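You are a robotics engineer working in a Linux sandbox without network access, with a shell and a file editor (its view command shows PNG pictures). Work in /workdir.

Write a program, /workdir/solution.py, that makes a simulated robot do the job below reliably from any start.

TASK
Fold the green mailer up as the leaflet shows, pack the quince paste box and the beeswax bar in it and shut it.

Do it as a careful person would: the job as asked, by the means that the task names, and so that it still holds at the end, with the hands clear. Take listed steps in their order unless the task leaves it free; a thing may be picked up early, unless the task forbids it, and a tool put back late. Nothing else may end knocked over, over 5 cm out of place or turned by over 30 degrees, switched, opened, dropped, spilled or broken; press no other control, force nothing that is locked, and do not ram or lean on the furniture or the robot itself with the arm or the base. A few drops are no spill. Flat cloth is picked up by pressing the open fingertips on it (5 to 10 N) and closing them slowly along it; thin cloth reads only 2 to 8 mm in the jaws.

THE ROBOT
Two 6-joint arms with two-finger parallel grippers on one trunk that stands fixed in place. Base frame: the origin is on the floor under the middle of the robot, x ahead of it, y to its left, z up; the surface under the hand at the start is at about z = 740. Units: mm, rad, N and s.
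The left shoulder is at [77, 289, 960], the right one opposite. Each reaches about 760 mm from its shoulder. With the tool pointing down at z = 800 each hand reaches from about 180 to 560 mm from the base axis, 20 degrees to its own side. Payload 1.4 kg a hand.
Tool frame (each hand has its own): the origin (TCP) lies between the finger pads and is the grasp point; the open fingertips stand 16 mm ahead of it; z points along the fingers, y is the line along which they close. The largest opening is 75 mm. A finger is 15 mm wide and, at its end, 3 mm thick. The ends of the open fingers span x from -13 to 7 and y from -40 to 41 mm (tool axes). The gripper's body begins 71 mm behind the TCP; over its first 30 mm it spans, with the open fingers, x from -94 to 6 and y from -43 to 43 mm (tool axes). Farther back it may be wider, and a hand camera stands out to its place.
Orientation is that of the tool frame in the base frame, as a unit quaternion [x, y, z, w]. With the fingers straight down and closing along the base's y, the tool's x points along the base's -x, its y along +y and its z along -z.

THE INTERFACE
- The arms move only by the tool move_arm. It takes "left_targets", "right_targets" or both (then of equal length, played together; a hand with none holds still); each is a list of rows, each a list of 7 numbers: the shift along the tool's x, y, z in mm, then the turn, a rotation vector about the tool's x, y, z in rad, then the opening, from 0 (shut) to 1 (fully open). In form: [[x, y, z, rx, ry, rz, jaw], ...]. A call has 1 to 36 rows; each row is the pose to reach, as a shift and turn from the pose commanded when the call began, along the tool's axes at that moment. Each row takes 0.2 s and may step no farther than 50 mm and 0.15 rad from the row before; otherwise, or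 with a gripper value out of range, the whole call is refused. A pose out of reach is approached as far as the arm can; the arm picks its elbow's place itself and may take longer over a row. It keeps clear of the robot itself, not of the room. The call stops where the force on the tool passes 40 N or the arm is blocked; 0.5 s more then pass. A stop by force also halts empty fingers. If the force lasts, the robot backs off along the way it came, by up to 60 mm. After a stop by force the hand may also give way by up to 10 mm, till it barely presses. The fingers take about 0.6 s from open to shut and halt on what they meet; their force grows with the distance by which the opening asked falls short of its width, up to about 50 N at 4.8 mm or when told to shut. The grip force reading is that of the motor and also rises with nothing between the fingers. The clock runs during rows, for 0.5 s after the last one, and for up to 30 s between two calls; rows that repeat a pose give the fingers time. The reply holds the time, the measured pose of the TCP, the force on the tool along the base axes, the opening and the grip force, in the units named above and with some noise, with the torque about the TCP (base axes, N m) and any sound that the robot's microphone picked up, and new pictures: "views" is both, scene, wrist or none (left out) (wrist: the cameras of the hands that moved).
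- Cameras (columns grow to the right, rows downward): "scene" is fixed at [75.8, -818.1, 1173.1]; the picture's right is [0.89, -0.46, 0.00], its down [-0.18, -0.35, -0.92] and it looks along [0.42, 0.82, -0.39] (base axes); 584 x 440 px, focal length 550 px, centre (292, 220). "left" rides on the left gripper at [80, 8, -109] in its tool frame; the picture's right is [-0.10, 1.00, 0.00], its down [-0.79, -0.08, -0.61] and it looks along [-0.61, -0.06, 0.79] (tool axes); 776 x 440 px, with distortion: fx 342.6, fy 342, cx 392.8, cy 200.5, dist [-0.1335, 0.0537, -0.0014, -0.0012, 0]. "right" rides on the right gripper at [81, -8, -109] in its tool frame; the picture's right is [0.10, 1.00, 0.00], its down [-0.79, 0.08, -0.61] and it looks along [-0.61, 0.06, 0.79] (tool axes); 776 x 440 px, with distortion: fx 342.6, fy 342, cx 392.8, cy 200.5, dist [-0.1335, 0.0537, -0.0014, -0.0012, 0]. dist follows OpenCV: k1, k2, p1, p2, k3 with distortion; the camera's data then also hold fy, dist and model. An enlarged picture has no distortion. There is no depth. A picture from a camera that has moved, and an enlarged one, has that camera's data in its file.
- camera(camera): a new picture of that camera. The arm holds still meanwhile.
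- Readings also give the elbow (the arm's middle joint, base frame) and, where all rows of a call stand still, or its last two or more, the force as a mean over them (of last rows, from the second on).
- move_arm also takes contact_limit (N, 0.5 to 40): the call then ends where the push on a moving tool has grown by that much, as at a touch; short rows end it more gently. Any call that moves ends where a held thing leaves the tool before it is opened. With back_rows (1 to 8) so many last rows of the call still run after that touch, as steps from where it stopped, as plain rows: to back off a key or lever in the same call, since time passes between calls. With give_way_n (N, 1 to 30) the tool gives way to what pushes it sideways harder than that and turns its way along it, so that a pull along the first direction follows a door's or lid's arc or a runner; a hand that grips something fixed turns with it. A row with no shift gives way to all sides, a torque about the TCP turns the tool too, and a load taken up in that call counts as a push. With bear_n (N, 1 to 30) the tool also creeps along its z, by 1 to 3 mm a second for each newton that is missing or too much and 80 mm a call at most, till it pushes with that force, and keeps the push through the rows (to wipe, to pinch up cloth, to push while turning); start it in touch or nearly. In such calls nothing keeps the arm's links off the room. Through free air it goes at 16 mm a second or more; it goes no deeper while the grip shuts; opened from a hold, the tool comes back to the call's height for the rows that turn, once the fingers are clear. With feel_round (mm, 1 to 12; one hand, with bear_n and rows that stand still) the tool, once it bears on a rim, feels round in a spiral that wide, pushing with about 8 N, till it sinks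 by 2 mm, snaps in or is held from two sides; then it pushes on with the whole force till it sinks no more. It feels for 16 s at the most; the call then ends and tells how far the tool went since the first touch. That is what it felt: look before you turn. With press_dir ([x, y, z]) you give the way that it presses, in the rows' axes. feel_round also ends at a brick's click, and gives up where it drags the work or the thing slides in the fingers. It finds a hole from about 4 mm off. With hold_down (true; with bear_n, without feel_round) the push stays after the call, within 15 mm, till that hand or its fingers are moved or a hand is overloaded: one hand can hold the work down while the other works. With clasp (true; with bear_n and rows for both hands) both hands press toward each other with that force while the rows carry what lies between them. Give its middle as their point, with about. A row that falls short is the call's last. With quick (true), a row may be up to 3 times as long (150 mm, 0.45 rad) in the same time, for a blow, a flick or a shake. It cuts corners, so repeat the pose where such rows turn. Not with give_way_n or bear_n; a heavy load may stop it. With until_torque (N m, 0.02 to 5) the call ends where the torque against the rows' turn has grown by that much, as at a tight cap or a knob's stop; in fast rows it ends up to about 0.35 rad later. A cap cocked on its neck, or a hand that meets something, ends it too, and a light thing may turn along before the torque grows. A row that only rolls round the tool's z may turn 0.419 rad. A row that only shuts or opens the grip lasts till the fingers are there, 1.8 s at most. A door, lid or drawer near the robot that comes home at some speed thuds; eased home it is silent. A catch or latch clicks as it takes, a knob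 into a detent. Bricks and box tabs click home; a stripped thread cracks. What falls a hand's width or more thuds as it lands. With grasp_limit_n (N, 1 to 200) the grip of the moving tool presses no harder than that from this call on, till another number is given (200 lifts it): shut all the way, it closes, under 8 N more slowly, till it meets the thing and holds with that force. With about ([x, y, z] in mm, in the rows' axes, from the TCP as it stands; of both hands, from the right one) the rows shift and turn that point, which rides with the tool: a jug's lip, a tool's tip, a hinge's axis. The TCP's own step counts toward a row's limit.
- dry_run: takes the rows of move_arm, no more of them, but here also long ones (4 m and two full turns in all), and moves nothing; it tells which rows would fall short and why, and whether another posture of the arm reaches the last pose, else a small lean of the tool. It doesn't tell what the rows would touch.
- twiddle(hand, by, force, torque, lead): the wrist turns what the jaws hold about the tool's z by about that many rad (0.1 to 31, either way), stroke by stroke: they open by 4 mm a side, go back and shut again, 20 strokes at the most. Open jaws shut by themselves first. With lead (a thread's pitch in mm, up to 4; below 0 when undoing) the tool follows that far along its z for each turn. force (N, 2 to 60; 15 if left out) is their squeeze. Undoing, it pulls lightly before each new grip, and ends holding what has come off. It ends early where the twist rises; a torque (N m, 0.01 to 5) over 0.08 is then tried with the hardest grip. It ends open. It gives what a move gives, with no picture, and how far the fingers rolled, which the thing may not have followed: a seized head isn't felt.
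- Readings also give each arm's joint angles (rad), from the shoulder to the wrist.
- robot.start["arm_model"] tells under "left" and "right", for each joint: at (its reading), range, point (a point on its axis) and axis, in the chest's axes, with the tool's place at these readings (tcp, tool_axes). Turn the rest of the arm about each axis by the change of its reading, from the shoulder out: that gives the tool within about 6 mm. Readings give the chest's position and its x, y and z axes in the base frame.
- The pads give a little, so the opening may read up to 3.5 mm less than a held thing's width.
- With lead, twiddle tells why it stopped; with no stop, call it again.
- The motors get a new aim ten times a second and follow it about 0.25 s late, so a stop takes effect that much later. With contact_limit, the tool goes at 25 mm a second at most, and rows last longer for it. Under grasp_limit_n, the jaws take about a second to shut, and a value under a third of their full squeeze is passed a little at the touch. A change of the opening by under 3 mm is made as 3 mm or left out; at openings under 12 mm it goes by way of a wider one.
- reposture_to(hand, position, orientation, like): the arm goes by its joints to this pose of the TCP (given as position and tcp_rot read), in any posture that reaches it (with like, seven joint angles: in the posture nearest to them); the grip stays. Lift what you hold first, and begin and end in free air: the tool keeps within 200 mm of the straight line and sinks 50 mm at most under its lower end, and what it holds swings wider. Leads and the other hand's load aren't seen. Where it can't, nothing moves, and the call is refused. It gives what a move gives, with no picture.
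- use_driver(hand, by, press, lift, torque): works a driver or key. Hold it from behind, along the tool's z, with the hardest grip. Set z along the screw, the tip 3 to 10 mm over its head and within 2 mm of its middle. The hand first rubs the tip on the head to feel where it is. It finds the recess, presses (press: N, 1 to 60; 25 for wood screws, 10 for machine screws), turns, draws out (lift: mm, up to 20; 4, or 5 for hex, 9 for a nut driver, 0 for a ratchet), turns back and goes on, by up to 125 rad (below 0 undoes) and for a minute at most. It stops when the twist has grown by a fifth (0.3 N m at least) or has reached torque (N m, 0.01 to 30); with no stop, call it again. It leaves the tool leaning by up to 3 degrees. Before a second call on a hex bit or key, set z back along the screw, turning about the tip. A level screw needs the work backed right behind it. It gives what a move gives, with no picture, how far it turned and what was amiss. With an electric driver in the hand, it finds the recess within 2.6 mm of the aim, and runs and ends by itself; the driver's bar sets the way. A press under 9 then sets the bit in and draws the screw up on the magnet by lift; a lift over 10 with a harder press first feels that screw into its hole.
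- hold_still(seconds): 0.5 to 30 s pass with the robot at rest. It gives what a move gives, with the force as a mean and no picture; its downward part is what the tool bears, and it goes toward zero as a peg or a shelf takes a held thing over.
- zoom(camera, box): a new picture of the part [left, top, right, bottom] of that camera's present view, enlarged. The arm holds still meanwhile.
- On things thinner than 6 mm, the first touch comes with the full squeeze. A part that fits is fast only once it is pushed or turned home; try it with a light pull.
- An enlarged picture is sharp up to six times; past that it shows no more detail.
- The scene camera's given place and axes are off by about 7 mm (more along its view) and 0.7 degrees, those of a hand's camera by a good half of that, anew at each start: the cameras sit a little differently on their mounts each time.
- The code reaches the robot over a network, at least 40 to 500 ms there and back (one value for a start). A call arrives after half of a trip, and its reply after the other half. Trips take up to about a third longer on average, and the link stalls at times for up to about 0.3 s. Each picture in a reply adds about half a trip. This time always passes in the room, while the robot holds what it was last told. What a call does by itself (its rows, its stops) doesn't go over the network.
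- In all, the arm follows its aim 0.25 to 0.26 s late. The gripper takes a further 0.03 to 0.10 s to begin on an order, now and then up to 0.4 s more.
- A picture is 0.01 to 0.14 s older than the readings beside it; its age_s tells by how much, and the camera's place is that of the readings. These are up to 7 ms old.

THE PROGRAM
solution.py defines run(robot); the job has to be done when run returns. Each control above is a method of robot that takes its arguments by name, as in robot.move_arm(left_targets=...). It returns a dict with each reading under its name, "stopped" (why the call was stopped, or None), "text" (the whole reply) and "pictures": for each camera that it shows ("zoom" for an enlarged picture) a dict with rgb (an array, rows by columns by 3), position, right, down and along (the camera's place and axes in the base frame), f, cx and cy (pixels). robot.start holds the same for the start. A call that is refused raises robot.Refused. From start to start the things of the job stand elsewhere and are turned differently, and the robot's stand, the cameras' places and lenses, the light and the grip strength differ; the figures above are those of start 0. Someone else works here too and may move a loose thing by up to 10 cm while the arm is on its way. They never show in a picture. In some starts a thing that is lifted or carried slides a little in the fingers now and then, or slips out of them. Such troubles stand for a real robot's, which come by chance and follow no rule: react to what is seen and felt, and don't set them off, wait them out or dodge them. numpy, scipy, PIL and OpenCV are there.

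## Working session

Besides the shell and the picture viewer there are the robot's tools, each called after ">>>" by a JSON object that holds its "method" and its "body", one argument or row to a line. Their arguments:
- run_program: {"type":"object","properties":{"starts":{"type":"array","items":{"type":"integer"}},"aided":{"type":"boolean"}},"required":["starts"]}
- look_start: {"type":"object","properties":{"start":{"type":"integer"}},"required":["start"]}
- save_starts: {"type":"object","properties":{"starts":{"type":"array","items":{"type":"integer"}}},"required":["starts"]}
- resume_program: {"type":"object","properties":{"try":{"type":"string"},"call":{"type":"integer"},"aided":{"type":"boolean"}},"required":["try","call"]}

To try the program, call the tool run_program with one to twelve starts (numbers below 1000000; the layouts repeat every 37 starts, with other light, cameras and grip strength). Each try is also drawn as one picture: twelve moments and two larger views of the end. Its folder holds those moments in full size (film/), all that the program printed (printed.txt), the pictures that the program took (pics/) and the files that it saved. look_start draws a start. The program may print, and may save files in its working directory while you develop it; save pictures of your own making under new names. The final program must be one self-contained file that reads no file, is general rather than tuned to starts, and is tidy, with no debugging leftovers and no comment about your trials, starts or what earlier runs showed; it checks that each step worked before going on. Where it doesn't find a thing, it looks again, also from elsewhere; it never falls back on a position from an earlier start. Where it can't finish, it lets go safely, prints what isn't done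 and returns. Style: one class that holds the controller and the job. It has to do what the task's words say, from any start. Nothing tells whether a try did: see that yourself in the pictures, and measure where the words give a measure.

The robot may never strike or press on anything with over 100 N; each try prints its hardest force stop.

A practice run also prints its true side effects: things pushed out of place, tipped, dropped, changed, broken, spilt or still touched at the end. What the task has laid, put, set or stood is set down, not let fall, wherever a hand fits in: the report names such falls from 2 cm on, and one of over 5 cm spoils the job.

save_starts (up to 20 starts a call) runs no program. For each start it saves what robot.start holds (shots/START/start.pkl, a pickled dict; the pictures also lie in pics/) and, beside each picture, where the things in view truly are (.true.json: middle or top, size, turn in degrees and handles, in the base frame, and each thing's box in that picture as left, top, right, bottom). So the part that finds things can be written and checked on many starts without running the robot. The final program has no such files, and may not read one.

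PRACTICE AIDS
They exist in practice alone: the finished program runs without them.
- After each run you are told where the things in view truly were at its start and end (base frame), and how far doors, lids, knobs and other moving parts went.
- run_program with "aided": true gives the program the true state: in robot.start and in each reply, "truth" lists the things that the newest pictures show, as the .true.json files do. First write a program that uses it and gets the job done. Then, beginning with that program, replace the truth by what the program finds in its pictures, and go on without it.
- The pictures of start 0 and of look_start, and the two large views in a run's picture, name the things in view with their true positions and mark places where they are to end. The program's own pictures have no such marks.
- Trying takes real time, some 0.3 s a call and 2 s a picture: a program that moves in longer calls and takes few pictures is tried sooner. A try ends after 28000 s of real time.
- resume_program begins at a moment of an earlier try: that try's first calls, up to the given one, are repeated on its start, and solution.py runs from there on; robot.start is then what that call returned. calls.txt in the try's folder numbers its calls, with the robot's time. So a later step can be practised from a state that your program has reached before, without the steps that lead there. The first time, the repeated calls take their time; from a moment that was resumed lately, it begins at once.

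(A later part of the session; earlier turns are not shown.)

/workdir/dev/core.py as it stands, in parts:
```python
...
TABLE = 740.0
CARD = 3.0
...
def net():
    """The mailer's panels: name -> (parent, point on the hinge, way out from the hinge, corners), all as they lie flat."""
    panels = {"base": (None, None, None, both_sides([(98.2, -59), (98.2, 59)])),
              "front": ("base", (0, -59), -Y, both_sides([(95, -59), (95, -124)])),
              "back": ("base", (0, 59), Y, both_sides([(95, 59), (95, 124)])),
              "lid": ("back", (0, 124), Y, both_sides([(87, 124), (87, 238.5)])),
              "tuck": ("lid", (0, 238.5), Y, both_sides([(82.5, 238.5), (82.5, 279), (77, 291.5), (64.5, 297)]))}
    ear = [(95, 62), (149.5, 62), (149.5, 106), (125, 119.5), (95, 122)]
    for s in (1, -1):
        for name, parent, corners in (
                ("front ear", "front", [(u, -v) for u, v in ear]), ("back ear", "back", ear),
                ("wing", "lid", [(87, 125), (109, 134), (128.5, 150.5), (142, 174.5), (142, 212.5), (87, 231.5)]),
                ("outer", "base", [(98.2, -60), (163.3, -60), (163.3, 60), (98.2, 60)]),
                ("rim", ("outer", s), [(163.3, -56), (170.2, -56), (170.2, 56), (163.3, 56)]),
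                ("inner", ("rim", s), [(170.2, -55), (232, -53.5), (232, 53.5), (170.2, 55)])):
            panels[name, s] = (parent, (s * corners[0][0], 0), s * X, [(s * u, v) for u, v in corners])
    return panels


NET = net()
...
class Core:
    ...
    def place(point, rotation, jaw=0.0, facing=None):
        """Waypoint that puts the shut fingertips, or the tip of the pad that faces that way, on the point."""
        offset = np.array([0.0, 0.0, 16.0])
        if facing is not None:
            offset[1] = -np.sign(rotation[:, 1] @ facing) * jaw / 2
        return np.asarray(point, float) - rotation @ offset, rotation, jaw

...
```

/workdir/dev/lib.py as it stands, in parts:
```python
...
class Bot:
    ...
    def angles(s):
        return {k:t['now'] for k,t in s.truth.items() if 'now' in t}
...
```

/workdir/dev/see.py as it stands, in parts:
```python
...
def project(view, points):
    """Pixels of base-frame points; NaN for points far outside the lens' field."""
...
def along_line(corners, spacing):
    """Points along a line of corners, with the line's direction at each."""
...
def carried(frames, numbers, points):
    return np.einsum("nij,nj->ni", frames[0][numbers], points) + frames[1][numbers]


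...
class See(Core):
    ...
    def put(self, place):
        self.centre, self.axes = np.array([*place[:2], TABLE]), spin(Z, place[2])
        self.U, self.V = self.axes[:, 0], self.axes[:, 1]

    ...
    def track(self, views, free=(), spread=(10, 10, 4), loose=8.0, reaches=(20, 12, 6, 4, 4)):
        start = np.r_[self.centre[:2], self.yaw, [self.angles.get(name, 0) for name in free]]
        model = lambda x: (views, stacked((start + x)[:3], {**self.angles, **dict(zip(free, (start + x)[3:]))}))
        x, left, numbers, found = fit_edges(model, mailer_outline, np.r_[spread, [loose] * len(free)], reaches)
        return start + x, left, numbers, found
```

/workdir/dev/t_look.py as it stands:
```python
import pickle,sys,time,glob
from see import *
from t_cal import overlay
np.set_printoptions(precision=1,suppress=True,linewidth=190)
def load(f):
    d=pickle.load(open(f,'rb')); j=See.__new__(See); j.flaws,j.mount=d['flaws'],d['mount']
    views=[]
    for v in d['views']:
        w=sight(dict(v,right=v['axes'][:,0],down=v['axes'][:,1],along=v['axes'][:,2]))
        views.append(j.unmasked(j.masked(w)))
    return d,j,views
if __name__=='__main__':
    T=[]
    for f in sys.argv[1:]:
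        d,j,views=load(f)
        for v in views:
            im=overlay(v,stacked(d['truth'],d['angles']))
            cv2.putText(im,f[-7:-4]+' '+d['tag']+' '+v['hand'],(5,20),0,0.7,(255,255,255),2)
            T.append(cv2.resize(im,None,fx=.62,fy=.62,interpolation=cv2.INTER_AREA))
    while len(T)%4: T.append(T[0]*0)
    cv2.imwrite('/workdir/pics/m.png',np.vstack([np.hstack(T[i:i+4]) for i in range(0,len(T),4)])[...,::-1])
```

View /workdir/pics/m.png

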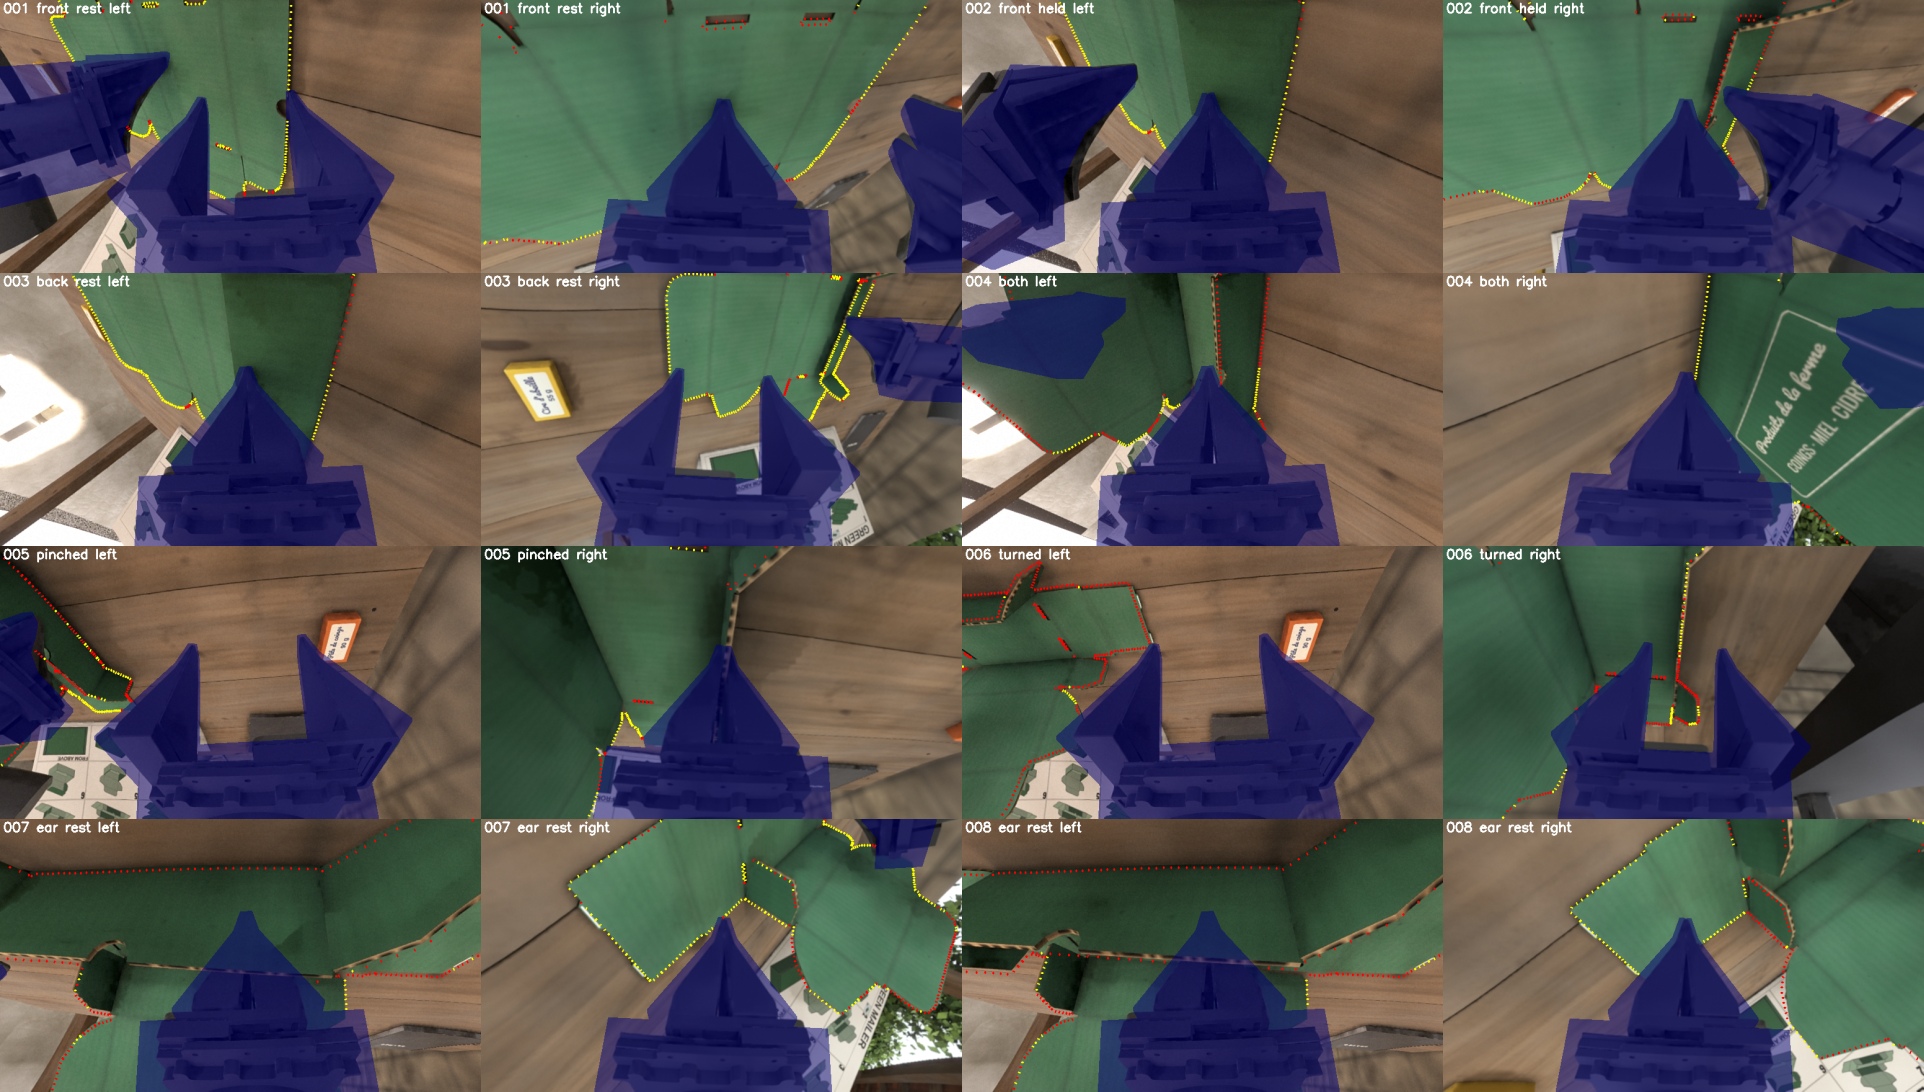

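```bash
cd /workdir/dev && python3 t_look.py ../runs/063_start2/look009.pkl ../runs/063_start2/look01[0-6].pkl
```

```text
(no output)
```

View /workdir/pics/m.png

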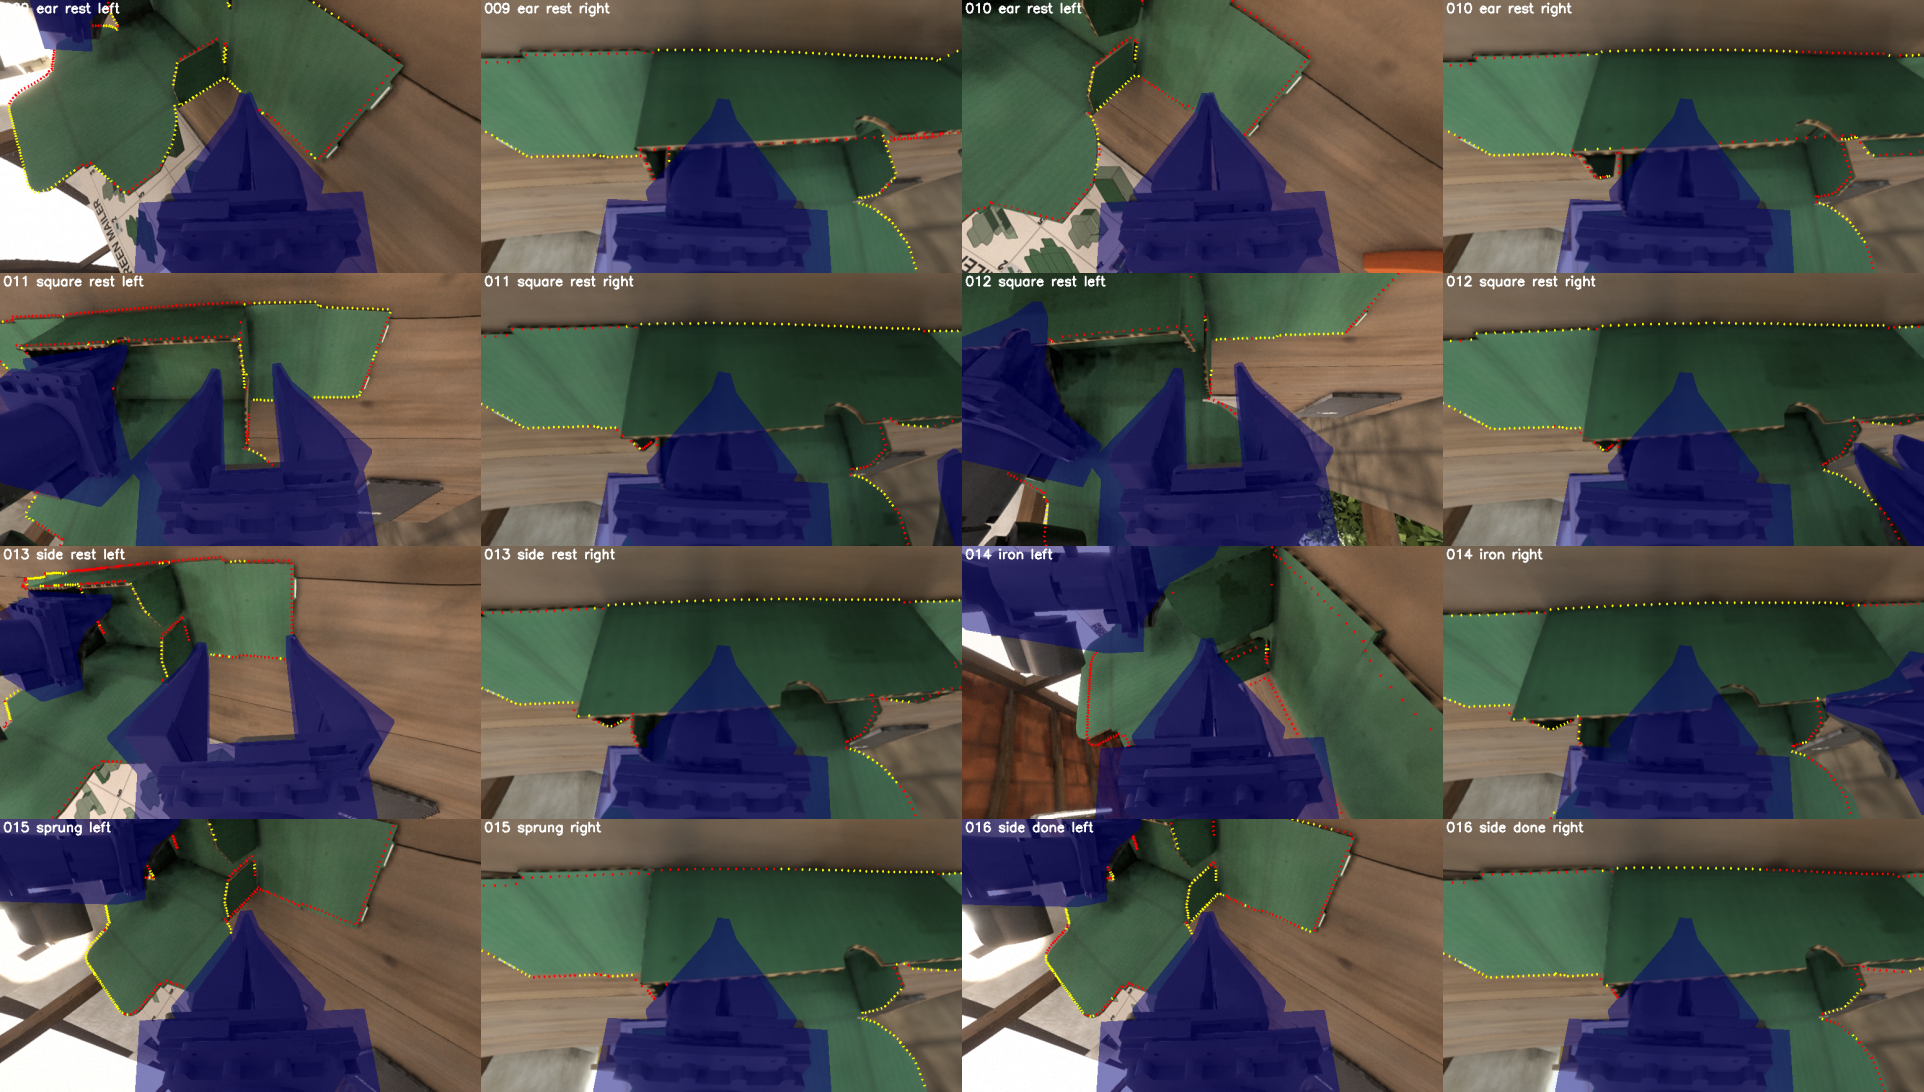

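```bash
cd /workdir/dev && cat > t_track.py <<'EOF'
from t_look import *
rng=np.random.default_rng(0)
E=lambda s:[('front ear',s),('back ear',s)]
PLAN={1:('left',['front']),2:('right',['front',*E(1)[:1],*E(-1)[:1]]),3:('right',['front','back','lid','tuck']),4:('both',['front','back','lid']),6:('both',['front','back','lid']),
 7:('right',['front','back','lid',*E(1)]),8:('right',['front','back','lid',*E(1)]),9:('left',['front','back','lid',*E(-1)]),10:('left',['front','back','lid',*E(-1)]),
 11:('left',['front','back','lid',*E(-1)]),12:('left',['front','back','lid',*E(-1)]),13:('left',['front','back','lid',('outer',-1)]),15:('left',['front','back','lid',('outer',-1)])}
for k,(hand,free) in PLAN.items():
    d,j,views=load(f'../runs/063_start2/look{k:03d}.pkl')
    views=[v for v in views if hand in('both',v['hand'])]
    for trial in range(3):
        j.put(d['truth']+rng.normal(size=3)*(6,6,2)*(trial>0)); j.angles=dict(d['angles'])
        for n in free: j.angles[n]+=rng.normal()*6*(trial>0)
        t=time.time(); x,left,num,found=j.track(views,free)
        print(k,d['tag'],'err',x-np.r_[d['truth'],[d['angles'][n] for n in free]],'sd',left,'share %.2f'%found.mean(),len(found),'%.1fs'%(time.time()-t))
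EOF
python3 t_track.py
```

```text
1 front rest err [ 0.8 -1.8  0.2 -1.7] sd [0.4 0.6 0.1 1.2] share 0.86 180 0.2s
1 front rest err [ 0.8 -1.7  0.2 -1.5] sd [0.4 0.6 0.1 1.2] share 0.86 180 0.2s
1 front rest err [ 0.8 -1.8  0.2 -1.8] sd [0.4 0.6 0.1 1.2] share 0.86 180 0.1s
2 front held err [ 1.5  1.7  0.2 -0.9 -0.9  2. ] sd [0.3 0.3 0.1 0.4 0.6 6.8] share 0.81 153 0.2s
2 front held err [ 1.5  1.8  0.2 -0.9 -0.9  3.9] sd [0.3 0.3 0.1 0.4 0.6 6.7] share 0.81 152 0.2s
2 front held err [ 1.5  1.7  0.2 -1.  -0.9  3.2] sd [0.3 0.3 0.1 0.4 0.6 6.7] share 0.82 152 0.2s
3 back rest err [-1.6 -3.1  0.5 -0.5 -0.9  1.7  3.2] sd [0.5 0.6 0.1 0.5 1.2 2.1 2.6] share 0.89 264 0.2s
3 back rest err [-1.8 -4.   0.4 -1.   8.9 12.1 13.7] sd [0.6 0.7 0.3 0.6 4.4 6.2 4.3] share 0.59 275 0.2s
3 back rest err [-1.8 -3.9  0.4 -0.9  9.4 11.9 12.7] sd [0.6 0.7 0.3 0.6 4.4 6.2 4.6] share 0.59 275 0.2s
4 both err [ 2.3 -2.2  0.3  0.4 -0.6  1.7] sd [0.8 0.3 0.3 0.6 1.3 1.8] share 0.61 210 0.3s
4 both err [ 2.5 -2.1  0.3  0.3 -1.5  3. ] sd [0.8 0.3 0.3 0.6 1.3 1.8] share 0.62 210 0.3s
4 both err [ 2.  -2.1  0.2  0.5 -0.3  1.5] sd [0.8 0.3 0.3 0.6 1.3 1.8] share 0.63 211 0.3s
6 turned err [ 3.4  4.9 -0.  -0.3 -1.7  3. ] sd [0.3 0.3 0.1 0.4 0.8 1.2] share 0.80 382 0.3s
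6 turned err [ 3.2  4.8 -0.1 -0.3 -1.8  3.9] sd [0.3 0.3 0.1 0.4 0.8 1.3] share 0.79 381 0.3s
6 turned err [ 3.4  4.9 -0.  -0.4 -1.7  3. ] sd [0.3 0.3 0.1 0.4 0.8 1.2] share 0.80 383 0.4s
7 ear rest err [ 0.6  0.  -0.3  0.   1.9 -1.5  0.   1.5] sd [0.5 0.2 0.1 8.  0.9 1.1 8.  0.9] share 0.85 254 0.2s
7 ear rest err [ 0.5  0.1 -0.2 -8.   1.7 -1.2  5.9  1.5] sd [0.5 0.2 0.1 8.  0.9 1.1 8.  0.9] share 0.85 253 0.2s
7 ear rest err [ 0.8 -0.  -0.3 -4.3  2.4 -2.1  2.3  1.3] sd [0.5 0.2 0.1 8.  0.9 1.1 8.  0.9] share 0.85 253 0.3s
8 ear rest err [ 0.3  0.  -0.2 -3.8  2.   0.8  4.3  1.6] sd [0.6 0.3 0.2 6.1 2.  3.1 5.4 0.7] share 0.71 146 0.3s
8 ear rest err [ 0.2  0.1 -0.2 -4.3  1.3  1.7  3.6  1.6] sd [0.6 0.3 0.2 3.7 1.9 3.  2.1 0.7] share 0.72 151 0.2s
8 ear rest err [ 0.3 -0.  -0.2 -5.5  1.8  1.2  4.   1.7] sd [0.6 0.3 0.2 3.9 2.  3.  3.  0.7] share 0.71 147 0.3s
9 ear rest err [ 0.   3.1 -0.5  0.   0.8 -1.2  0.   0.8] sd [0.7 0.2 0.2 8.  1.1 1.3 8.  0.8] share 0.81 229 0.2s
9 ear rest err [ -0.    3.1  -0.5 -11.4   1.   -1.4   6.5   0.7] sd [0.7 0.2 0.2 8.  1.1 1.3 8.  0.8] share 0.80 229 0.2s
9 ear rest err [-0.2  3.  -0.5 -0.1  0.4 -0.7 -0.6  0.7] sd [0.7 0.2 0.2 8.  1.  1.3 8.  0.8] share 0.81 230 0.2s
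10 ear rest err [ 2.6  3.  -0.3  0.   2.3 -1.1  0.   1.8] sd [0.9 0.3 0.3 8.  1.9 2.8 8.  0.8] share 0.78 130 0.2s
10 ear rest err [ 2.4  3.  -0.3  0.9  1.5  0.1  6.9  2. ] sd [0.9 0.3 0.3 5.4 1.9 2.9 6.2 0.8] share 0.75 132 0.2s
10 ear rest err [  2.8   2.9  -0.2 -12.1   2.3  -1.1  -1.5   1.9] sd [0.9 0.3 0.3 6.9 1.9 2.7 3.5 0.8] share 0.78 134 0.2s
11 square rest err [ 2.4  1.8  0.2 -0.2 -1.7  6.1  2.4  0. ] sd [0.2 0.4 0.1 0.3 2.4 4.2 1.4 8. ] share 0.84 249 0.3s
11 square rest err [ 2.4  1.8  0.2 -0.2 -0.9  4.6  2.3 -2.8] sd [0.2 0.3 0.1 0.3 1.7 2.7 1.4 8. ] share 0.84 250 0.2s
11 square rest err [ 2.4  1.8  0.2 -0.2 -2.   6.6  2.3  1. ] sd [0.2 0.4 0.1 0.3 2.4 4.3 1.4 8. ] share 0.84 246 0.2s
12 square rest err [ 0.3  1.6 -0.9  2.4 -0.7  0.3  0.   3.5] sd [1.9 0.6 0.6 1.3 3.3 4.9 8.  0.9] share 0.57 127 0.2s
12 square rest err [  3.7   2.2   0.3   0.5  14.4  -5.8 -12.1  -3.9] sd [1.7 0.5 0.6 1.1 4.  5.7 8.  8. ] share 0.65 110 0.2s
12 square rest err [ 0.3  1.9 -0.9  2.3  0.5 -1.2 -2.3 -4.2] sd [1.8 0.5 0.6 1.2 3.9 5.6 1.4 8. ] share 0.65 109 0.2s
13 side rest err [ 2.2  2.1 -0.1 -0.2  0.2  0.1 -0.2] sd [0.2 0.4 0.1 0.3 1.2 1.9 0.7] share 0.86 267 0.2s
13 side rest err [ 2.4  2.6  0.1 -2.   9.6 -2.3  0.7] sd [0.3 0.5 0.1 0.4 3.9 8.  0.7] share 0.60 235 0.2s
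13 side rest err [ 2.2  2.1 -0.1 -0.2 -0.2  0.7 -0.2] sd [0.2 0.4 0.1 0.3 1.3 2.  0.7] share 0.85 267 0.2s
15 sprung err [ 4.9  3.3 -0.1 -5.3  3.2 -2.8  0.5] sd [1.1 0.4 0.3 4.6 1.6 1.9 0.7] share 0.80 212 0.2s
15 sprung err [ 5.1  3.3 -0.1 -8.1  3.4 -3.1  0.4] sd [1.  0.4 0.3 3.9 1.6 1.9 0.7] share 0.79 220 0.2s
15 sprung err [ 3.4  2.9 -0.9 -7.9  3.7  5.  -0.3] sd [1.2 0.4 0.4 3.7 1.6 7.9 0.8] share 0.45 216 0.2s
```

```bash
cd /workdir/dev && cat > t_track2.py <<'EOF'
from t_look import *
import core
def spin(axis,degrees): return cv2.Rodrigues(np.radians(degrees)*np.asarray(axis,float))[0]
def cloud():
    out=[]
    for *_,corners in NET.values():
        c=np.array(corners,float); ring=[p for p,_ in along_line(np.vstack([c,c[:1]]),14)]
        out.append(np.insert(np.vstack([c,ring,(np.array(ring)[::2]+c.mean(0))/2]),2,CARD/2,axis=1))
    return np.concatenate([[n]*len(p) for n,p in enumerate(out)]),np.vstack(out)
CN,CP=cloud(); CUTS=np.flatnonzero(np.diff(CN))+1
print(len(CP))
WAYS=[(n,p,np.array([*h,CARD/2]),np.cross(w,Z)) for n,(p,h,w,_) in list(NET.items())[1:]]
def stacked2(place,angles):
    fr={'base':(spin(Z,place[2]),np.array([*place[:2],TABLE]))}
    for name,parent,hinge,axis in WAYS:
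        turn=spin(axis,angles.get(name,0)); r,o=fr[parent]
        fr[name]=(r@turn,o+r@(hinge-turn@hinge))
    return tuple(map(np.array,zip(*fr.values())))
def overlap(views,panels):
    pts=carried(panels,CN,CP); total=0
    for v in views:
        shape=np.zeros(v['votes'].shape,'u1')
        for px in np.split(project(v,pts),CUTS):
            px=px[np.isfinite(px[:,0])]
            if len(px): cv2.fillConvexPoly(shape,cv2.convexHull(np.int32(px*2-3)),1,shift=3)
        total+=v['votes'][shape>0].sum()
    return total
def rough(j,views,free,spread,loose):
    for v in views: v['votes']=cv2.resize(np.float32(np.nan_to_num(1.3*v['green']-0.3-0.7*v['wood'])),None,fx=.25,fy=.25,interpolation=cv2.INTER_AREA)
    start=np.r_[j.centre[:2],j.yaw,[j.angles.get(n,0) for n in free]]; spread=np.r_[spread,loose]
    score=lambda x: overlap(views,stacked2((start+x*spread)[:3],{**j.angles,**dict(zip(free,(start+x*spread)[3:]))}))-12*np.sqrt(x*x+0.1).sum()
    x=np.zeros(len(start)); best=score(x); n=0
    dirs=list(np.eye(len(x)))
    if 'back' in free and 'lid' in free:
        d=np.zeros(len(x)); a,b=3+free.index('back'),3+free.index('lid'); d[a]=1; d[b]=-spread[a]/spread[b]; dirs.append(d)
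    for steps in STEPS:
        for d in dirs:
            for y in [x+d*s*g for s in steps for g in (1,-1)]:
                sc=score(y); n+=1
                if sc>best: best,x=sc,y
    return start+x*spread
STEPS=((0.5,1,1.5),(0.3,0.7,1.2,2,3),(0.15,0.4,0.8),(0.1,0.25,0.5))
rng=np.random.default_rng(0)
E=lambda s:[('front ear',s),('back ear',s)]
PLAN={1:('left',['front']),2:('right',['front',*E(1)[:1]]),3:('right',['front','back','lid','tuck']),4:('both',['front','back','lid']),6:('both',['front','back','lid']),
 7:('right',['back','lid',*E(1)]),8:('right',['back','lid',*E(1)]),9:('left',['back','lid',*E(-1)]),10:('left',['back','lid',*E(-1)]),
 11:('left',['front','back','lid',*E(-1)]),12:('left',['front','back','lid',*E(-1)]),13:('left',['front','back','lid',('outer',-1)]),15:('left',['back','lid',('outer',-1)])}
if __name__=='__main__':
  big=float(sys.argv[1])
  for k,(hand,free) in PLAN.items():
    d,j,views=load(f'../runs/063_start2/look{k:03d}.pkl')
    views=[v for v in views if hand in('both',v['hand'])]
    loose=[{'front':10,'back':8,'lid':10,'tuck':10}.get(n,35) for n in free]
    T=np.r_[d['truth'],[d['angles'][n] for n in free]]
    for trial in range(3):
        j.put(d['truth']+rng.normal(size=3)*(big,big,big/4)); j.angles=dict(d['angles'])
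        for n,l in zip(free,loose): j.angles[n]+=rng.normal()*l*(n not in E(1)+E(-1) or d['angles'][n]<0)
        x0=np.r_[j.centre[:2],j.yaw,[j.angles[n] for n in free]]
        t=time.time(); x1=rough(j,views,free,np.array([big,big,big/4])*1.2,loose); j.put(x1[:3]); j.angles.update(zip(free,x1[3:])); t1=time.time()-t
        x,left,num,found=j.track(views,free,reaches=(30,20,12,6,4,4))
        I=lambda a:np.round(a).astype(int).tolist()
        print(k,'from',I(x0-T),'rough',I(x1-T),'err',I(x-T),'share %.2f'%found.mean(),len(found),'%.1fs %.1f'%(t1,time.time()-t))
EOF
python3 t_track2.py 10
```

```text
658
1 from [1, -1, 2, 1] rough [2, -1, 0, 3] err [1, -2, 0, -2] share 0.86 180 0.2s 0.4
1 from [-5, 4, 3, 9] rough [-2, 4, 0, 11] err [1, -2, 0, -1] share 0.85 179 0.1s 0.3
1 from [-7, -13, -2, 0] rough [1, -1, 0, 3] err [1, -2, 0, -2] share 0.87 180 0.1s 0.4
2 from [-23, -2, 357, -7, -19] rough [1, 1, 360, -1, 32] err [2, 2, 0, -1, 36] share 0.78 156 0.2s 0.5
2 from [-3, 4, 3, -1, 48] rough [0, 2, 1, 3, 43] err [2, 2, 0, -1, 42] share 0.77 155 0.2s 0.4
2 from [-7, 4, 2, 1, -26] rough [0, 2, 1, 6, 28] err [1, 2, 0, -1, 32] share 0.76 156 0.2s 0.4
3 from [-9, -5, 1, -10, -2, -2, 5] rough [-1, 0, 1, -8, 1, -4, 10] err [-2, -3, 1, -1, 0, 0, 6] share 0.89 263 0.4s 0.8
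3 from [2, 4, -2, -1, 6, 15, -13] rough [-11, -11, -1, -10, 4, 8, -12] err [-2, -3, 0, -1, -2, 5, -2] share 0.88 265 0.4s 0.8
3 from [15, 13, 2, 3, -3, 15, 20] rough [-3, -5, 1, 3, -3, 0, 18] err [-2, -4, 1, -1, 0, -1, 7] share 0.89 264 0.4s 0.8
4 from [18, 13, 1, -12, 0, 7] rough [19, -2, -1, -12, -4, 0] err [3, -2, 0, 0, -1, 2] share 0.61 210 0.5s 1.1
4 from [-13, 4, 1, 7, -9, -7] rough [10, -1, 2, 7, -3, -2] err [2, -2, 0, 0, -1, 2] share 0.61 210 0.5s 1.0
4 from [-4, -12, 4, -5, 3, -3] rough [16, -2, 0, -5, -1, -4] err [2, -2, 0, 0, 0, 1] share 0.61 210 0.3s 0.8
6 from [16, 13, 2, -22, 0, 7] rough [20, 3, 4, -19, -1, 8] err [4, 5, 0, -1, -2, 3] share 0.80 383 0.4s 0.7
6 from [10, -6, 5, -13, -5, 9] rough [16, 2, 3, -13, -4, 12] err [3, 5, 0, 0, -2, 3] share 0.80 384 0.3s 0.7
6 from [0, 20, 0, -6, -3, -11] rough [6, 3, 0, -3, 5, -5] err [3, 5, 0, 0, -1, 3] share 0.79 384 0.3s 0.7
7 from [-13, 6, 1, 10, -8, 59, 0] rough [1, 0, 0, 5, -5, 59, 0] err [1, 0, 0, 2, -2, 59, 1] share 0.81 263 0.2s 0.5
7 from [16, -4, -2, 2, 10, 6, 0] rough [12, 0, -3, 10, -8, 6, 0] err [1, 0, 0, 3, -2, 6, 1] share 0.84 253 0.4s 0.8
7 from [-13, -14, 1, 8, -2, -38, 0] rough [1, 0, 0, 2, -1, -38, 0] err [1, 0, 0, 2, -2, -38, 1] share 0.85 254 0.3s 0.5
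8 from [-13, -7, 2, -18, 4, 0, 0] rough [-3, -1, 1, 1, 1, 0, 0] err [0, 0, 0, 2, 1, 7, 2] share 0.72 147 0.3s 0.7
8 from [-1, 2, 2, -6, 14, 0, 0] rough [1, 2, 0, -1, 6, 0, 0] err [0, 0, 0, 1, 3, 7, 2] share 0.73 149 0.3s 0.5
8 from [12, 8, 2, 1, -14, 0, 0] rough [-3, -2, 1, 2, -2, 0, 0] err [0, 0, 0, 2, 0, 7, 2] share 0.73 147 0.3s 0.6
9 from [-14, 3, -1, -8, -10, 9, 0] rough [-2, 3, -1, 3, -4, 9, 0] err [0, 3, 0, 1, -1, 9, 1] share 0.79 229 0.3s 0.6
9 from [13, 0, 3, 11, 12, -83, 0] rough [11, 3, 3, 14, -16, -83, 0] err [1, 3, 0, 2, -3, -83, 1] share 0.78 230 0.2s 0.5
9 from [3, 4, 1, 3, 3, -13, 0] rough [4, 2, 0, 3, -2, -13, 0] err [0, 3, 0, 1, -1, -13, 1] share 0.80 229 0.3s 0.5
10 from [-1, -8, 3, -2, 1, 0, 0] rough [6, 2, 0, 5, -5, 0, 0] err [3, 3, 0, 4, -4, 5, 2] share 0.76 130 0.3s 0.5
10 from [0, -15, 1, -1, -12, 0, 0] rough [8, 1, 1, 9, -10, 0, 0] err [3, 3, 0, 5, -5, 5, 1] share 0.72 130 0.2s 0.5
10 from [-3, -5, -1, 15, 0, 0, 0] rough [2, 3, -1, 5, -5, 0, 0] err [3, 3, 0, 4, -4, 5, 2] share 0.76 131 0.3s 0.6
11 from [16, 9, 3, 0, 7, 4, 0, 0] rough [3, 1, 0, 0, -1, 5, 0, 0] err [2, 2, 0, 0, -2, 7, 3, 0] share 0.83 249 0.3s 0.5
11 from [-15, 10, -5, -2, -2, -10, 0, 0] rough [3, 1, 0, -2, 1, 0, 0, 0] err [2, 2, 0, 0, -2, 6, 2, 0] share 0.84 249 0.3s 0.7
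11 from [-4, 5, -1, 14, 3, -5, 0, 0] rough [3, 0, 0, 14, 4, -5, 0, 0] err [2, 2, 0, 0, -1, 5, 3, 0] share 0.83 247 0.3s 0.5
12 from [11, -1, -1, 16, -10, -6, 0, 0] rough [-3, -1, -2, 16, 1, -5, 0, 0] err [-1, 2, -1, 16, 0, -2, 0, 0] share 0.60 97 0.3s 0.5
12 from [-7, -6, -4, 7, 6, -5, 0, 0] rough [-7, 0, -3, 7, 2, -8, -7, 0] err [-2, 2, -2, 9, 1, -3, -3, 0] share 0.61 97 0.3s 0.5
12 from [-5, 14, 0, 23, -6, 6, 0, 0] rough [1, 1, 0, 23, -2, 4, 0, 0] err [-1, 2, -1, 23, -3, 2, 0, 0] share 0.62 94 0.3s 0.5
13 from [0, -6, -2, 31, -1, -20, -23] rough [-1, -1, -2, 31, 0, -2, -2] err [2, 2, 0, 34, 0, 0, 0] share 0.88 217 0.2s 0.5
13 from [7, -5, 3, 10, -1, -5, -35] rough [5, -1, 0, 10, 0, 0, -4] err [2, 2, 0, 0, 0, 0, 0] share 0.86 267 0.3s 0.5
13 from [-7, -15, 3, 16, -10, -12, -62] rough [5, -3, -1, 16, 6, -9, -9] err [2, 2, 0, 0, 1, -1, 0] share 0.85 269 0.3s 0.5
15 from [-10, -31, -3, 10, -3, 30] rough [9, 1, 0, 7, -8, -5] err [6, 3, 0, 4, -4, 0] share 0.81 211 0.2s 0.4
15 from [-5, 18, 0, -3, 26, -11] rough [14, 2, 0, 0, 5, -6] err [5, 3, 0, 3, -3, 0] share 0.80 214 0.3s 0.5
15 from [-12, 2, 0, 9, -9, 28] rough [-1, 9, 3, 9, -9, 11] err [5, 3, 0, 4, -4, 1] share 0.78 211 0.2s 0.4
```

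```bash
cd /workdir/dev && python3 t_track2.py 50 | cut -c1-170
```

```text
658
1 from [6, -7, 8, 1] rough [3, -7, 1, -9] err [1, -2, 0, -2] share 0.87 180 0.2s 0.3
1 from [-27, 18, 16, 9] rough [-12, 18, 5, 22] err [1, -1, 0, -1] share 0.85 179 0.1s 0.3
1 from [-35, -63, 352, 0] rough [7, -3, 359, -2] err [1, -2, 0, -2] share 0.86 180 0.2s 0.4
2 from [-116, -11, 344, -7, -19] rough [-20, -11, 365, 30, -89] err [1, 2, 0, 32, -94] share 0.71 140 0.2s 0.4
2 from [-16, 21, 13, -1, 48] rough [-52, 0, 13, -3, 48] err [-2, 3, 1, -1, 47] share 0.38 154 0.2s 0.4
2 from [-33, 18, 11, 1, -26] rough [0, 0, 0, 43, 7] err [1, 3, 0, 42, 12] share 0.76 158 0.2s 0.4
3 from [-46, -23, 3, -10, -2, -2, 5] rough [-7, -2, 3, -4, -8, 10, 2] err [-2, -3, 0, -1, -2, 3, 2] share 0.89 265 0.3s 0.6
3 from [11, 18, 352, -1, 6, 15, -13] rough [-19, -12, 359, 4, 3, 10, -12] err [-2, -3, 0, -1, -2, 5, -2] share 0.88 265 0.2s 0.5
3 from [76, 67, 10, 3, -3, 15, 20] rough [-14, -17, 2, 4, -7, 12, 21] err [-2, -4, 1, -1, -1, 1, 6] share 0.89 266 0.4s 0.7
4 from [90, 66, 4, -12, 0, 7] rough [9, 0, 0, -11, 0, -5] err [2, -2, 0, 0, 0, 1] share 0.61 210 0.5s 0.9
4 from [-64, 20, 5, 7, -9, -7] rough [11, -1, 2, 7, -3, -2] err [2, -2, 0, 0, -1, 2] share 0.61 210 0.5s 0.8
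4 from [-22, -58, 22, -5, 3, -3] rough [11, -1, 0, -4, 1, -6] err [2, -2, 0, 0, 0, 1] share 0.61 210 0.4s 0.7
6 from [79, 66, 8, -22, 0, 7] rough [19, 0, 3, -16, 1, 5] err [4, 5, 0, 0, -2, 3] share 0.80 384 0.4s 0.7
6 from [50, -31, 23, -13, -5, 9] rough [32, 2, 6, -32, 7, 1] err [4, 5, 0, -1, -1, 3] share 0.79 381 0.3s 0.7
6 from [2, 100, 2, -6, -3, -11] rough [32, 1, 5, -31, 9, -3] err [4, 5, 0, -1, -1, 3] share 0.79 382 0.4s 0.7
7 from [-64, 32, 7, 10, -8, 59, 0] rough [26, -4, -8, 24, -17, 59, 0] err [1, 0, 0, 3, -3, 59, 1] share 0.79 264 0.3s 0.5
7 from [79, -22, -9, 2, 10, 6, 0] rough [4, -1, 0, 2, 2, 6, 0] err [1, 0, 0, 2, -2, 6, 2] share 0.85 254 0.2s 0.5
7 from [-67, -70, 6, 8, -2, -38, 0] rough [2, -1, 0, 3, -1, -38, 0] err [1, 0, 0, 2, -2, -38, 1] share 0.85 254 0.3s 0.5
8 from [-64, -36, 8, -18, 4, 0, 0] rough [2, 3, 0, -1, 3, 0, 0] err [0, 0, 0, 1, 2, 7, 2] share 0.73 149 0.3s 0.5
8 from [-4, 10, 9, -6, 14, 0, 0] rough [-34, -20, 14, 4, 17, 0, -18] err [-1, 0, 0, -1, 9, 0, -18] share 0.48 132 0.2s 0.5
8 from [58, 39, 11, 1, -14, 0, 0] rough [-26, -21, 11, 3, 3, 0, 0] err [-2, 0, 0, 2, 4, 7, 1] share 0.73 141 0.3s 0.6
9 from [-71, 13, -7, -8, -10, 9, 0] rough [-2, 4, -2, 0, 0, 9, 0] err [0, 3, -1, 1, -1, 9, 1] share 0.80 229 0.4s 0.6
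9 from [66, -1, 13, 11, 12, -83, 0] rough [21, 8, 5, 22, -22, -83, 0] err [2, 3, 0, 4, -5, -83, 1] share 0.76 230 0.3s 0.6
9 from [17, 21, 5, 3, 3, -13, 0] rough [17, 0, 5, 9, -7, -13, 0] err [1, 3, 0, 2, -2, -13, 1] share 0.78 231 0.3s 0.6
10 from [-5, -40, 14, -2, 1, 0, 0] rough [28, -10, 7, 6, -7, 0, 0] err [4, 3, 0, 5, -4, 5, 2] share 0.70 130 0.2s 0.5
10 from [-1, -74, 4, -1, -12, 0, 0] rough [11, 4, 2, 16, -15, 0, 0] err [4, 3, 0, 6, -6, 5, 1] share 0.68 133 0.3s 0.5
10 from [-15, -27, -3, 15, 0, 0, 0] rough [9, 3, 1, 13, -12, 0, 0] err [4, 3, 0, 6, -6, 5, 1] share 0.69 132 0.2s 0.4
11 from [82, 46, 13, 0, 7, 4, 0, 0] rough [4, 4, 0, 0, 0, 4, 0, 0] err [2, 2, 0, 0, -2, 7, 3, 0] share 0.84 249 0.3s 0.5
11 from [-74, 51, -24, -2, -2, -10, 0, 0] rough [4, 3, 0, -2, 4, -3, 0, 2] err [2, 2, 0, 0, -1, 5, 2, 1] share 0.83 261 0.3s 0.6
11 from [-22, 26, -6, 14, 3, -5, 0, 0] rough [2, 2, 0, 14, 1, 0, 0, 0] err [2, 2, 0, 0, -2, 6, 3, 0] share 0.84 249 0.4s 0.7
12 from [54, -3, -4, 16, -10, -6, 0, 0] rough [-6, -3, -4, 16, 1, -9, 0, -5] err [-4, 2, -3, 16, 0, -4, 0, 3] share 0.55 106 0.3s 0.5
12 from [-33, -31, -20, 7, 6, -5, 0, 0] rough [-18, -1, -7, 7, -6, -7, -18, -7] err [-17, 4, -7, 1, -5, -8, -16, -4] share 0.40 149 0.3s 0.5
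12 from [-24, 69, 2, 23, -6, 6, 0, 0] rough [-45, 15, -14, 23, -23, 9, 0, 4] err [-24, 9, -9, 23, -20, 9, 0, 4] share 0.35 107 0.3s 0.5
13 from [0, -28, -11, 31, -1, -20, -23] rough [0, 2, -1, 31, 4, -7, -2] err [2, 2, 0, 34, 1, 0, 0] share 0.87 218 0.3s 0.5
13 from [34, -25, 17, 10, -1, -5, -35] rough [16, -1, 2, -21, 4, 0, -12] err [1, 3, 0, -11, -1, 1, 1] share 0.76 194 0.3s 0.5
13 from [-35, -74, 15, 16, -10, -12, -62] rough [10, -2, 1, 16, 4, -2, -8] err [2, 2, 0, 13, 0, 0, 0] share 0.82 234 0.3s 0.5
15 from [-48, -155, -14, 10, -3, 30] rough [36, 7, 6, 18, -8, -9] err [6, 3, 0, 6, -6, 0] share 0.78 212 0.2s 0.4
15 from [-24, 88, 2, -3, 26, -11] rough [-9, -2, -4, -17, 18, -1] err [3, 3, 0, 0, 1, 1] share 0.84 211 0.2s 0.4
15 from [-61, 10, 0, 9, -9, 28] rough [-1, 10, 3, 9, -10, 11] err [5, 3, 0, 5, -4, 1] share 0.78 211 0.2s 0.4
```

```bash
cd /workdir && ls -d runs/*start3 runs/*start40 2>/dev/null; for d in runs/*_start3; do echo $d; head -c 1500 $d/log.txt 2>/dev/null; head -c 600 $d/printed.txt; done; cat runs/061_start0/log.txt | cut -c1-220 | head -90
```

```text
runs/024_start3
runs/024_start3
# locate t None box [312.0, -161.0, 741.0] -142.0 0 {}
park quince paste box left 0.29 [433.6 175.8 761. ] [ 0.  -0.2 -1. ] [ 0.1 -1.   0. ]
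  grip 0.6 [434.1 172.6 743.3]
park beeswax bar right 0.03271975357339556 [ 230.7 -406.8  761. ] [-0.2  0.1 -1. ] [ 1.  -0.3 -0. ]
  grip 41.7 [ 226.6 -405.5  744.4]
# locate t None box [307.0, -149.0, 742.0] -141.0 0 {}
pick {'left': array([-60., -40.,   3.]), 'right': array([-30., 275.,   3.])} -26.0 263.68058959044095
  dragged left tip [-244.5  -77.9    2.3] lag [-13.8  -3.    4.7] F [ 4.8 -3.4  9. ] open 0.0
  dragged right tip [ -4.1 123.4  -1.6] lag [ 22.  -33.7   8.6] F [-1.3  5.7 10.8] open 0.0
# locate t None box [344.0, 1.0, 742.0] -174.0 0 {}
pick {'left': array([-120.,  -85.,    3.]), 'right': array([-120.,  185.,    3.])} -26.0 268.52091174943376
  dragged left tip [-152.1  -66.2    3.3] lag [-19.5  10.9   3.7] F [ 7.1 -4.1  8.7] open 0.0
  dragged right tip [-125.2  204.5    0.9] lag [ 4.  16.6  6.1] F [-1.7 -6.   8.9] open 0.0
# locate t None box [364.0, -4.0, 742.0] -178.0 0 {}
# start t None box [450.0, 4.0, 741.0] -93.0 0 {'rlw': 104, 'tf': 50, 'rwt': 93, 'row': 90, 'riw': 87, 'l': 4, 'llw': 103, 'bw': 91, 'lwt': 92, 'fw': 90, 'liw': 87, 'lfe': 90}
  iron right tip [88.6 -4.4 73. ] lag [ 2.4 -0.6 -2.6] F [ 1.1 -1.6  6.6] open 0.0
  iron right tip [85.4 -5.  71.1] lag [ 5.6 -0.  -6. ] F [ 5.4 -2.1 15.1] open 0.0
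# ridge t None box [451.0, 6.0, 741.0] -93.0 0 {'rlw': 103, 'tf': 50, 'rwt': 94, 'row': 90, 'riw': 86, 'l': 4, 'llw': 103, 'bw': 91, 'lwt': 92, 'fw': 90, 'liw': 87, 'lfe': 90}
    at [8, 8, 197] err [-1, 0, -3] lag [1, -3, 4] F [4, 7, 3] holder [86, -6, 70] [7, -1, 19]
    at [9, -32, 173] err [1, -1, -1] lag [0, -3, 5] F [4, 7, 2] holder [86, -6, 70] [7, -1, 20]
    at [10, -54, 145] err [1, -1, 3] lag [0, -2, 3] F [1, 4, 2] holder [86, -6, 70] [6, 0, 19]
# tuck t None box [451.0, 7.0, 741.0] -93.0 0 {'rlw': 103, 'tf': 59, 'rwt': 94, 'row': 90, 'riw': 86, 'l': 44, 'llw': 103, 'bw': 91, 'lwt': 92, 'fw': 90, 'liw': 87, 'lfe': 90}
    at [8, -58, 127] err [-1, -6, 4] lag [0, 4, -1] F [0, 1, 3] holder [86, -6, 70] [7, -1, 19]
# tuck t None box [451.0, 7.0, 741.0] -93.0 0 {'rlw': 103, 'tf': 68, 'rwt': 94, 'row': 90, 'riw': 86, 'l': 51, 'llw': 103, 'bw': 91, 'lwt': 92, 'fw': 90, 'liw': 87, 'lfe': 90}
    at [8, -55, 114] err [-1, -10, -1] lag [1, 14, 0] F [-1, -1, 4] holder [86, -6, 70] [6, -1, 19]
# tuck t None box [451.0, 7.0, 741.0] -93.0 0 {'rlw': 103, 'tf': 82, 'rwt': 94, 'row': 90, 'riw': 86, 'l': 54, 'llw': 103, 'bw': 91, 'lwt': 92, 'fw': 90, 'liw': 87, 'lfe': 90}
    at [7, -48, 110] err [-1, -7, -2] lag [3, 22, 2] F [-3, -7, 3] holder [86, -6, 70] [7, -2, 20]
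# tuck t None box [451.0, 7.0, 741.0] -93.0 0 {'rlw': 103, 'tf': 97, 'rwt': 94, 'row': 90, 'riw': 86, 'l': 55, 'llw': 103, 'bw': 90, 'lwt': 92, 'fw': 90, 'liw': 87, 'lfe': 90}
    at [8, -41, 112] err [-1, 0, 0] lag [4, 24, 3] F [-5, -11, 2] holder [86, -6, 70] [8, -2, 20]
# tuck t None box [451.0, 7.0, 741.0] -93.0 0 {'rlw': 103, 'tf': 108, 'rwt': 94, 'row': 90, 'riw': 86, 'l': 52, 'llw': 103, 'bw': 90, 'lwt': 92, 'fw': 90, 'liw': 87, 'lfe': 90}
    at [8, -49, 91] err [0, -1, -4] lag [3, 15, 6] F [-1, -4, 1] holder [86, -6, 70] [7, -1, 20]
# entered t None box [451.0, 7.0, 741.0] -93.0 0 {'rlw': 103, 'tf': 107, 'rwt': 94, 'row': 90, 'riw': 86, 'l': 63, 'llw': 103, 'bw': 90, 'lwt': 92, 'fw': 90, 'liw': 87, 'lfe': 90}
    at [9, -50, 83] err [0, 0, 1] lag [2, 15, 5] F [2, 1, 2] holder [86, -6, 70] [6, 0, 19]
# entered t None box [451.0, 7.0, 741.0] -93.0 0 {'rlw': 103, 'tf': 106, 'rwt': 94, 'row': 90, 'riw': 86, 'l': 67, 'llw': 103, 'bw': 90, 'lwt': 92, 'fw': 90, 'liw': 87, 'lfe': 90}
    at [9, -51, 74] err [1, 1, 2] lag [2, 14, 2] F [0, -2, 5] holder [86, -6, 70] [7, -1, 20]
# entered t None box [451.0, 7.0, 741.0] -93.0 0 {'rlw': 103, 'tf': 106, 'rwt': 94, 'row': 90, 'riw': 86, 'l': 72, 'llw': 103, 'bw': 90, 'lwt': 92, 'fw': 90, 'liw': 87, 'lfe': 90}
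    at [11, -1, 90] err [2, 7, 3] lag [-2, -3, -1] F [-2, -5, 2] holder [86, -6, 70] [7, -1, 19]
# entered t None box [451.0, 7.0, 741.0] -93.0 0 {'rlw': 103, 'tf': 103, 'rwt': 94, 'row': 90, 'riw': 86, 'l': 69, 'llw': 103, 'bw': 90, 'lwt': 92, 'fw': 90, 'liw': 87, 'lfe': 90}
    at [11, -14, 92] err [2, 14, 3] lag [-4, -17, -4] F [0, 1, 2] holder [86, -6, 70] [7, 0, 19]
# entered t None box [451.0, 7.0, 741.0] -93.0 0 {'rlw': 103, 'tf': 103, 'rwt': 94, 'row': 90, 'riw': 86, 'l': 70, 'llw': 103, 'bw': 90, 'lwt': 92, 'fw': 90, 'liw': 87, 'lfe': 90}
# free t None box [448.0, 3.0, 741.0] -93.0 0 {'rlw': 103, 'tf': 103, 'rwt': 94, 'row': 90, 'riw': 86, 'l': 70, 'llw': 103, 'bw': 91, 'lwt': 92, 'fw': 89, 'liw': 87, 'lfe': 90}
  on lid left tip [ 10.6 -23.2  72.4] lag [-4.1 -8.2 -2.8] F [0.2 0.5 2.9] open 54.4
# down t None box [448.0, 3.0, 741.0] -93.0 0 {'rlw': 103, 'tf': 94, 'rwt': 94, 'row': 90, 'riw': 86, 'l': 86, 'llw': 103, 'bw': 91, 'lwt': 92, 'fw': 89, 'liw': 87, 'lfe': 90}
  on lid left tip [ 10.6 -23.4  62.6] lag [-4.  -8.  -4.8] F [-1.9 -2.8 16.5] open 54.0
# down t None box [448.0, 3.0, 741.0] -93.0 0 {'rlw': 103, 'tf': 88, 'rwt': 94, 'row': 90, 'riw': 86, 'l': 92, 'llw': 103, 'bw': 91, 'lwt': 92, 'fw': 89, 'liw': 87, 'lfe': 90}
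# end t None box [448.0, 3.0, 741.0] -93.0 0 {'rlw': 103, 'tf': 88, 'rwt': 94, 'row': 90, 'riw': 86, 'l': 92, 'llw': 103, 'bw': 91, 'lwt': 92, 'fw': 89, 'liw': 87, 'lfe': 90, 'low': 90, 'lbe': 90}
# end t None box [448.0, 3.0, 741.0] -93.0 0 {'rlw': 103, 'tf': 88, 'rwt': 94, 'row': 90, 'riw': 86, 'l': 92, 'llw': 103, 'bw': 91, 'lwt': 92, 'fw': 89, 'liw': 87, 'lfe': 90, 'low': 90, 'lbe': 90}
```

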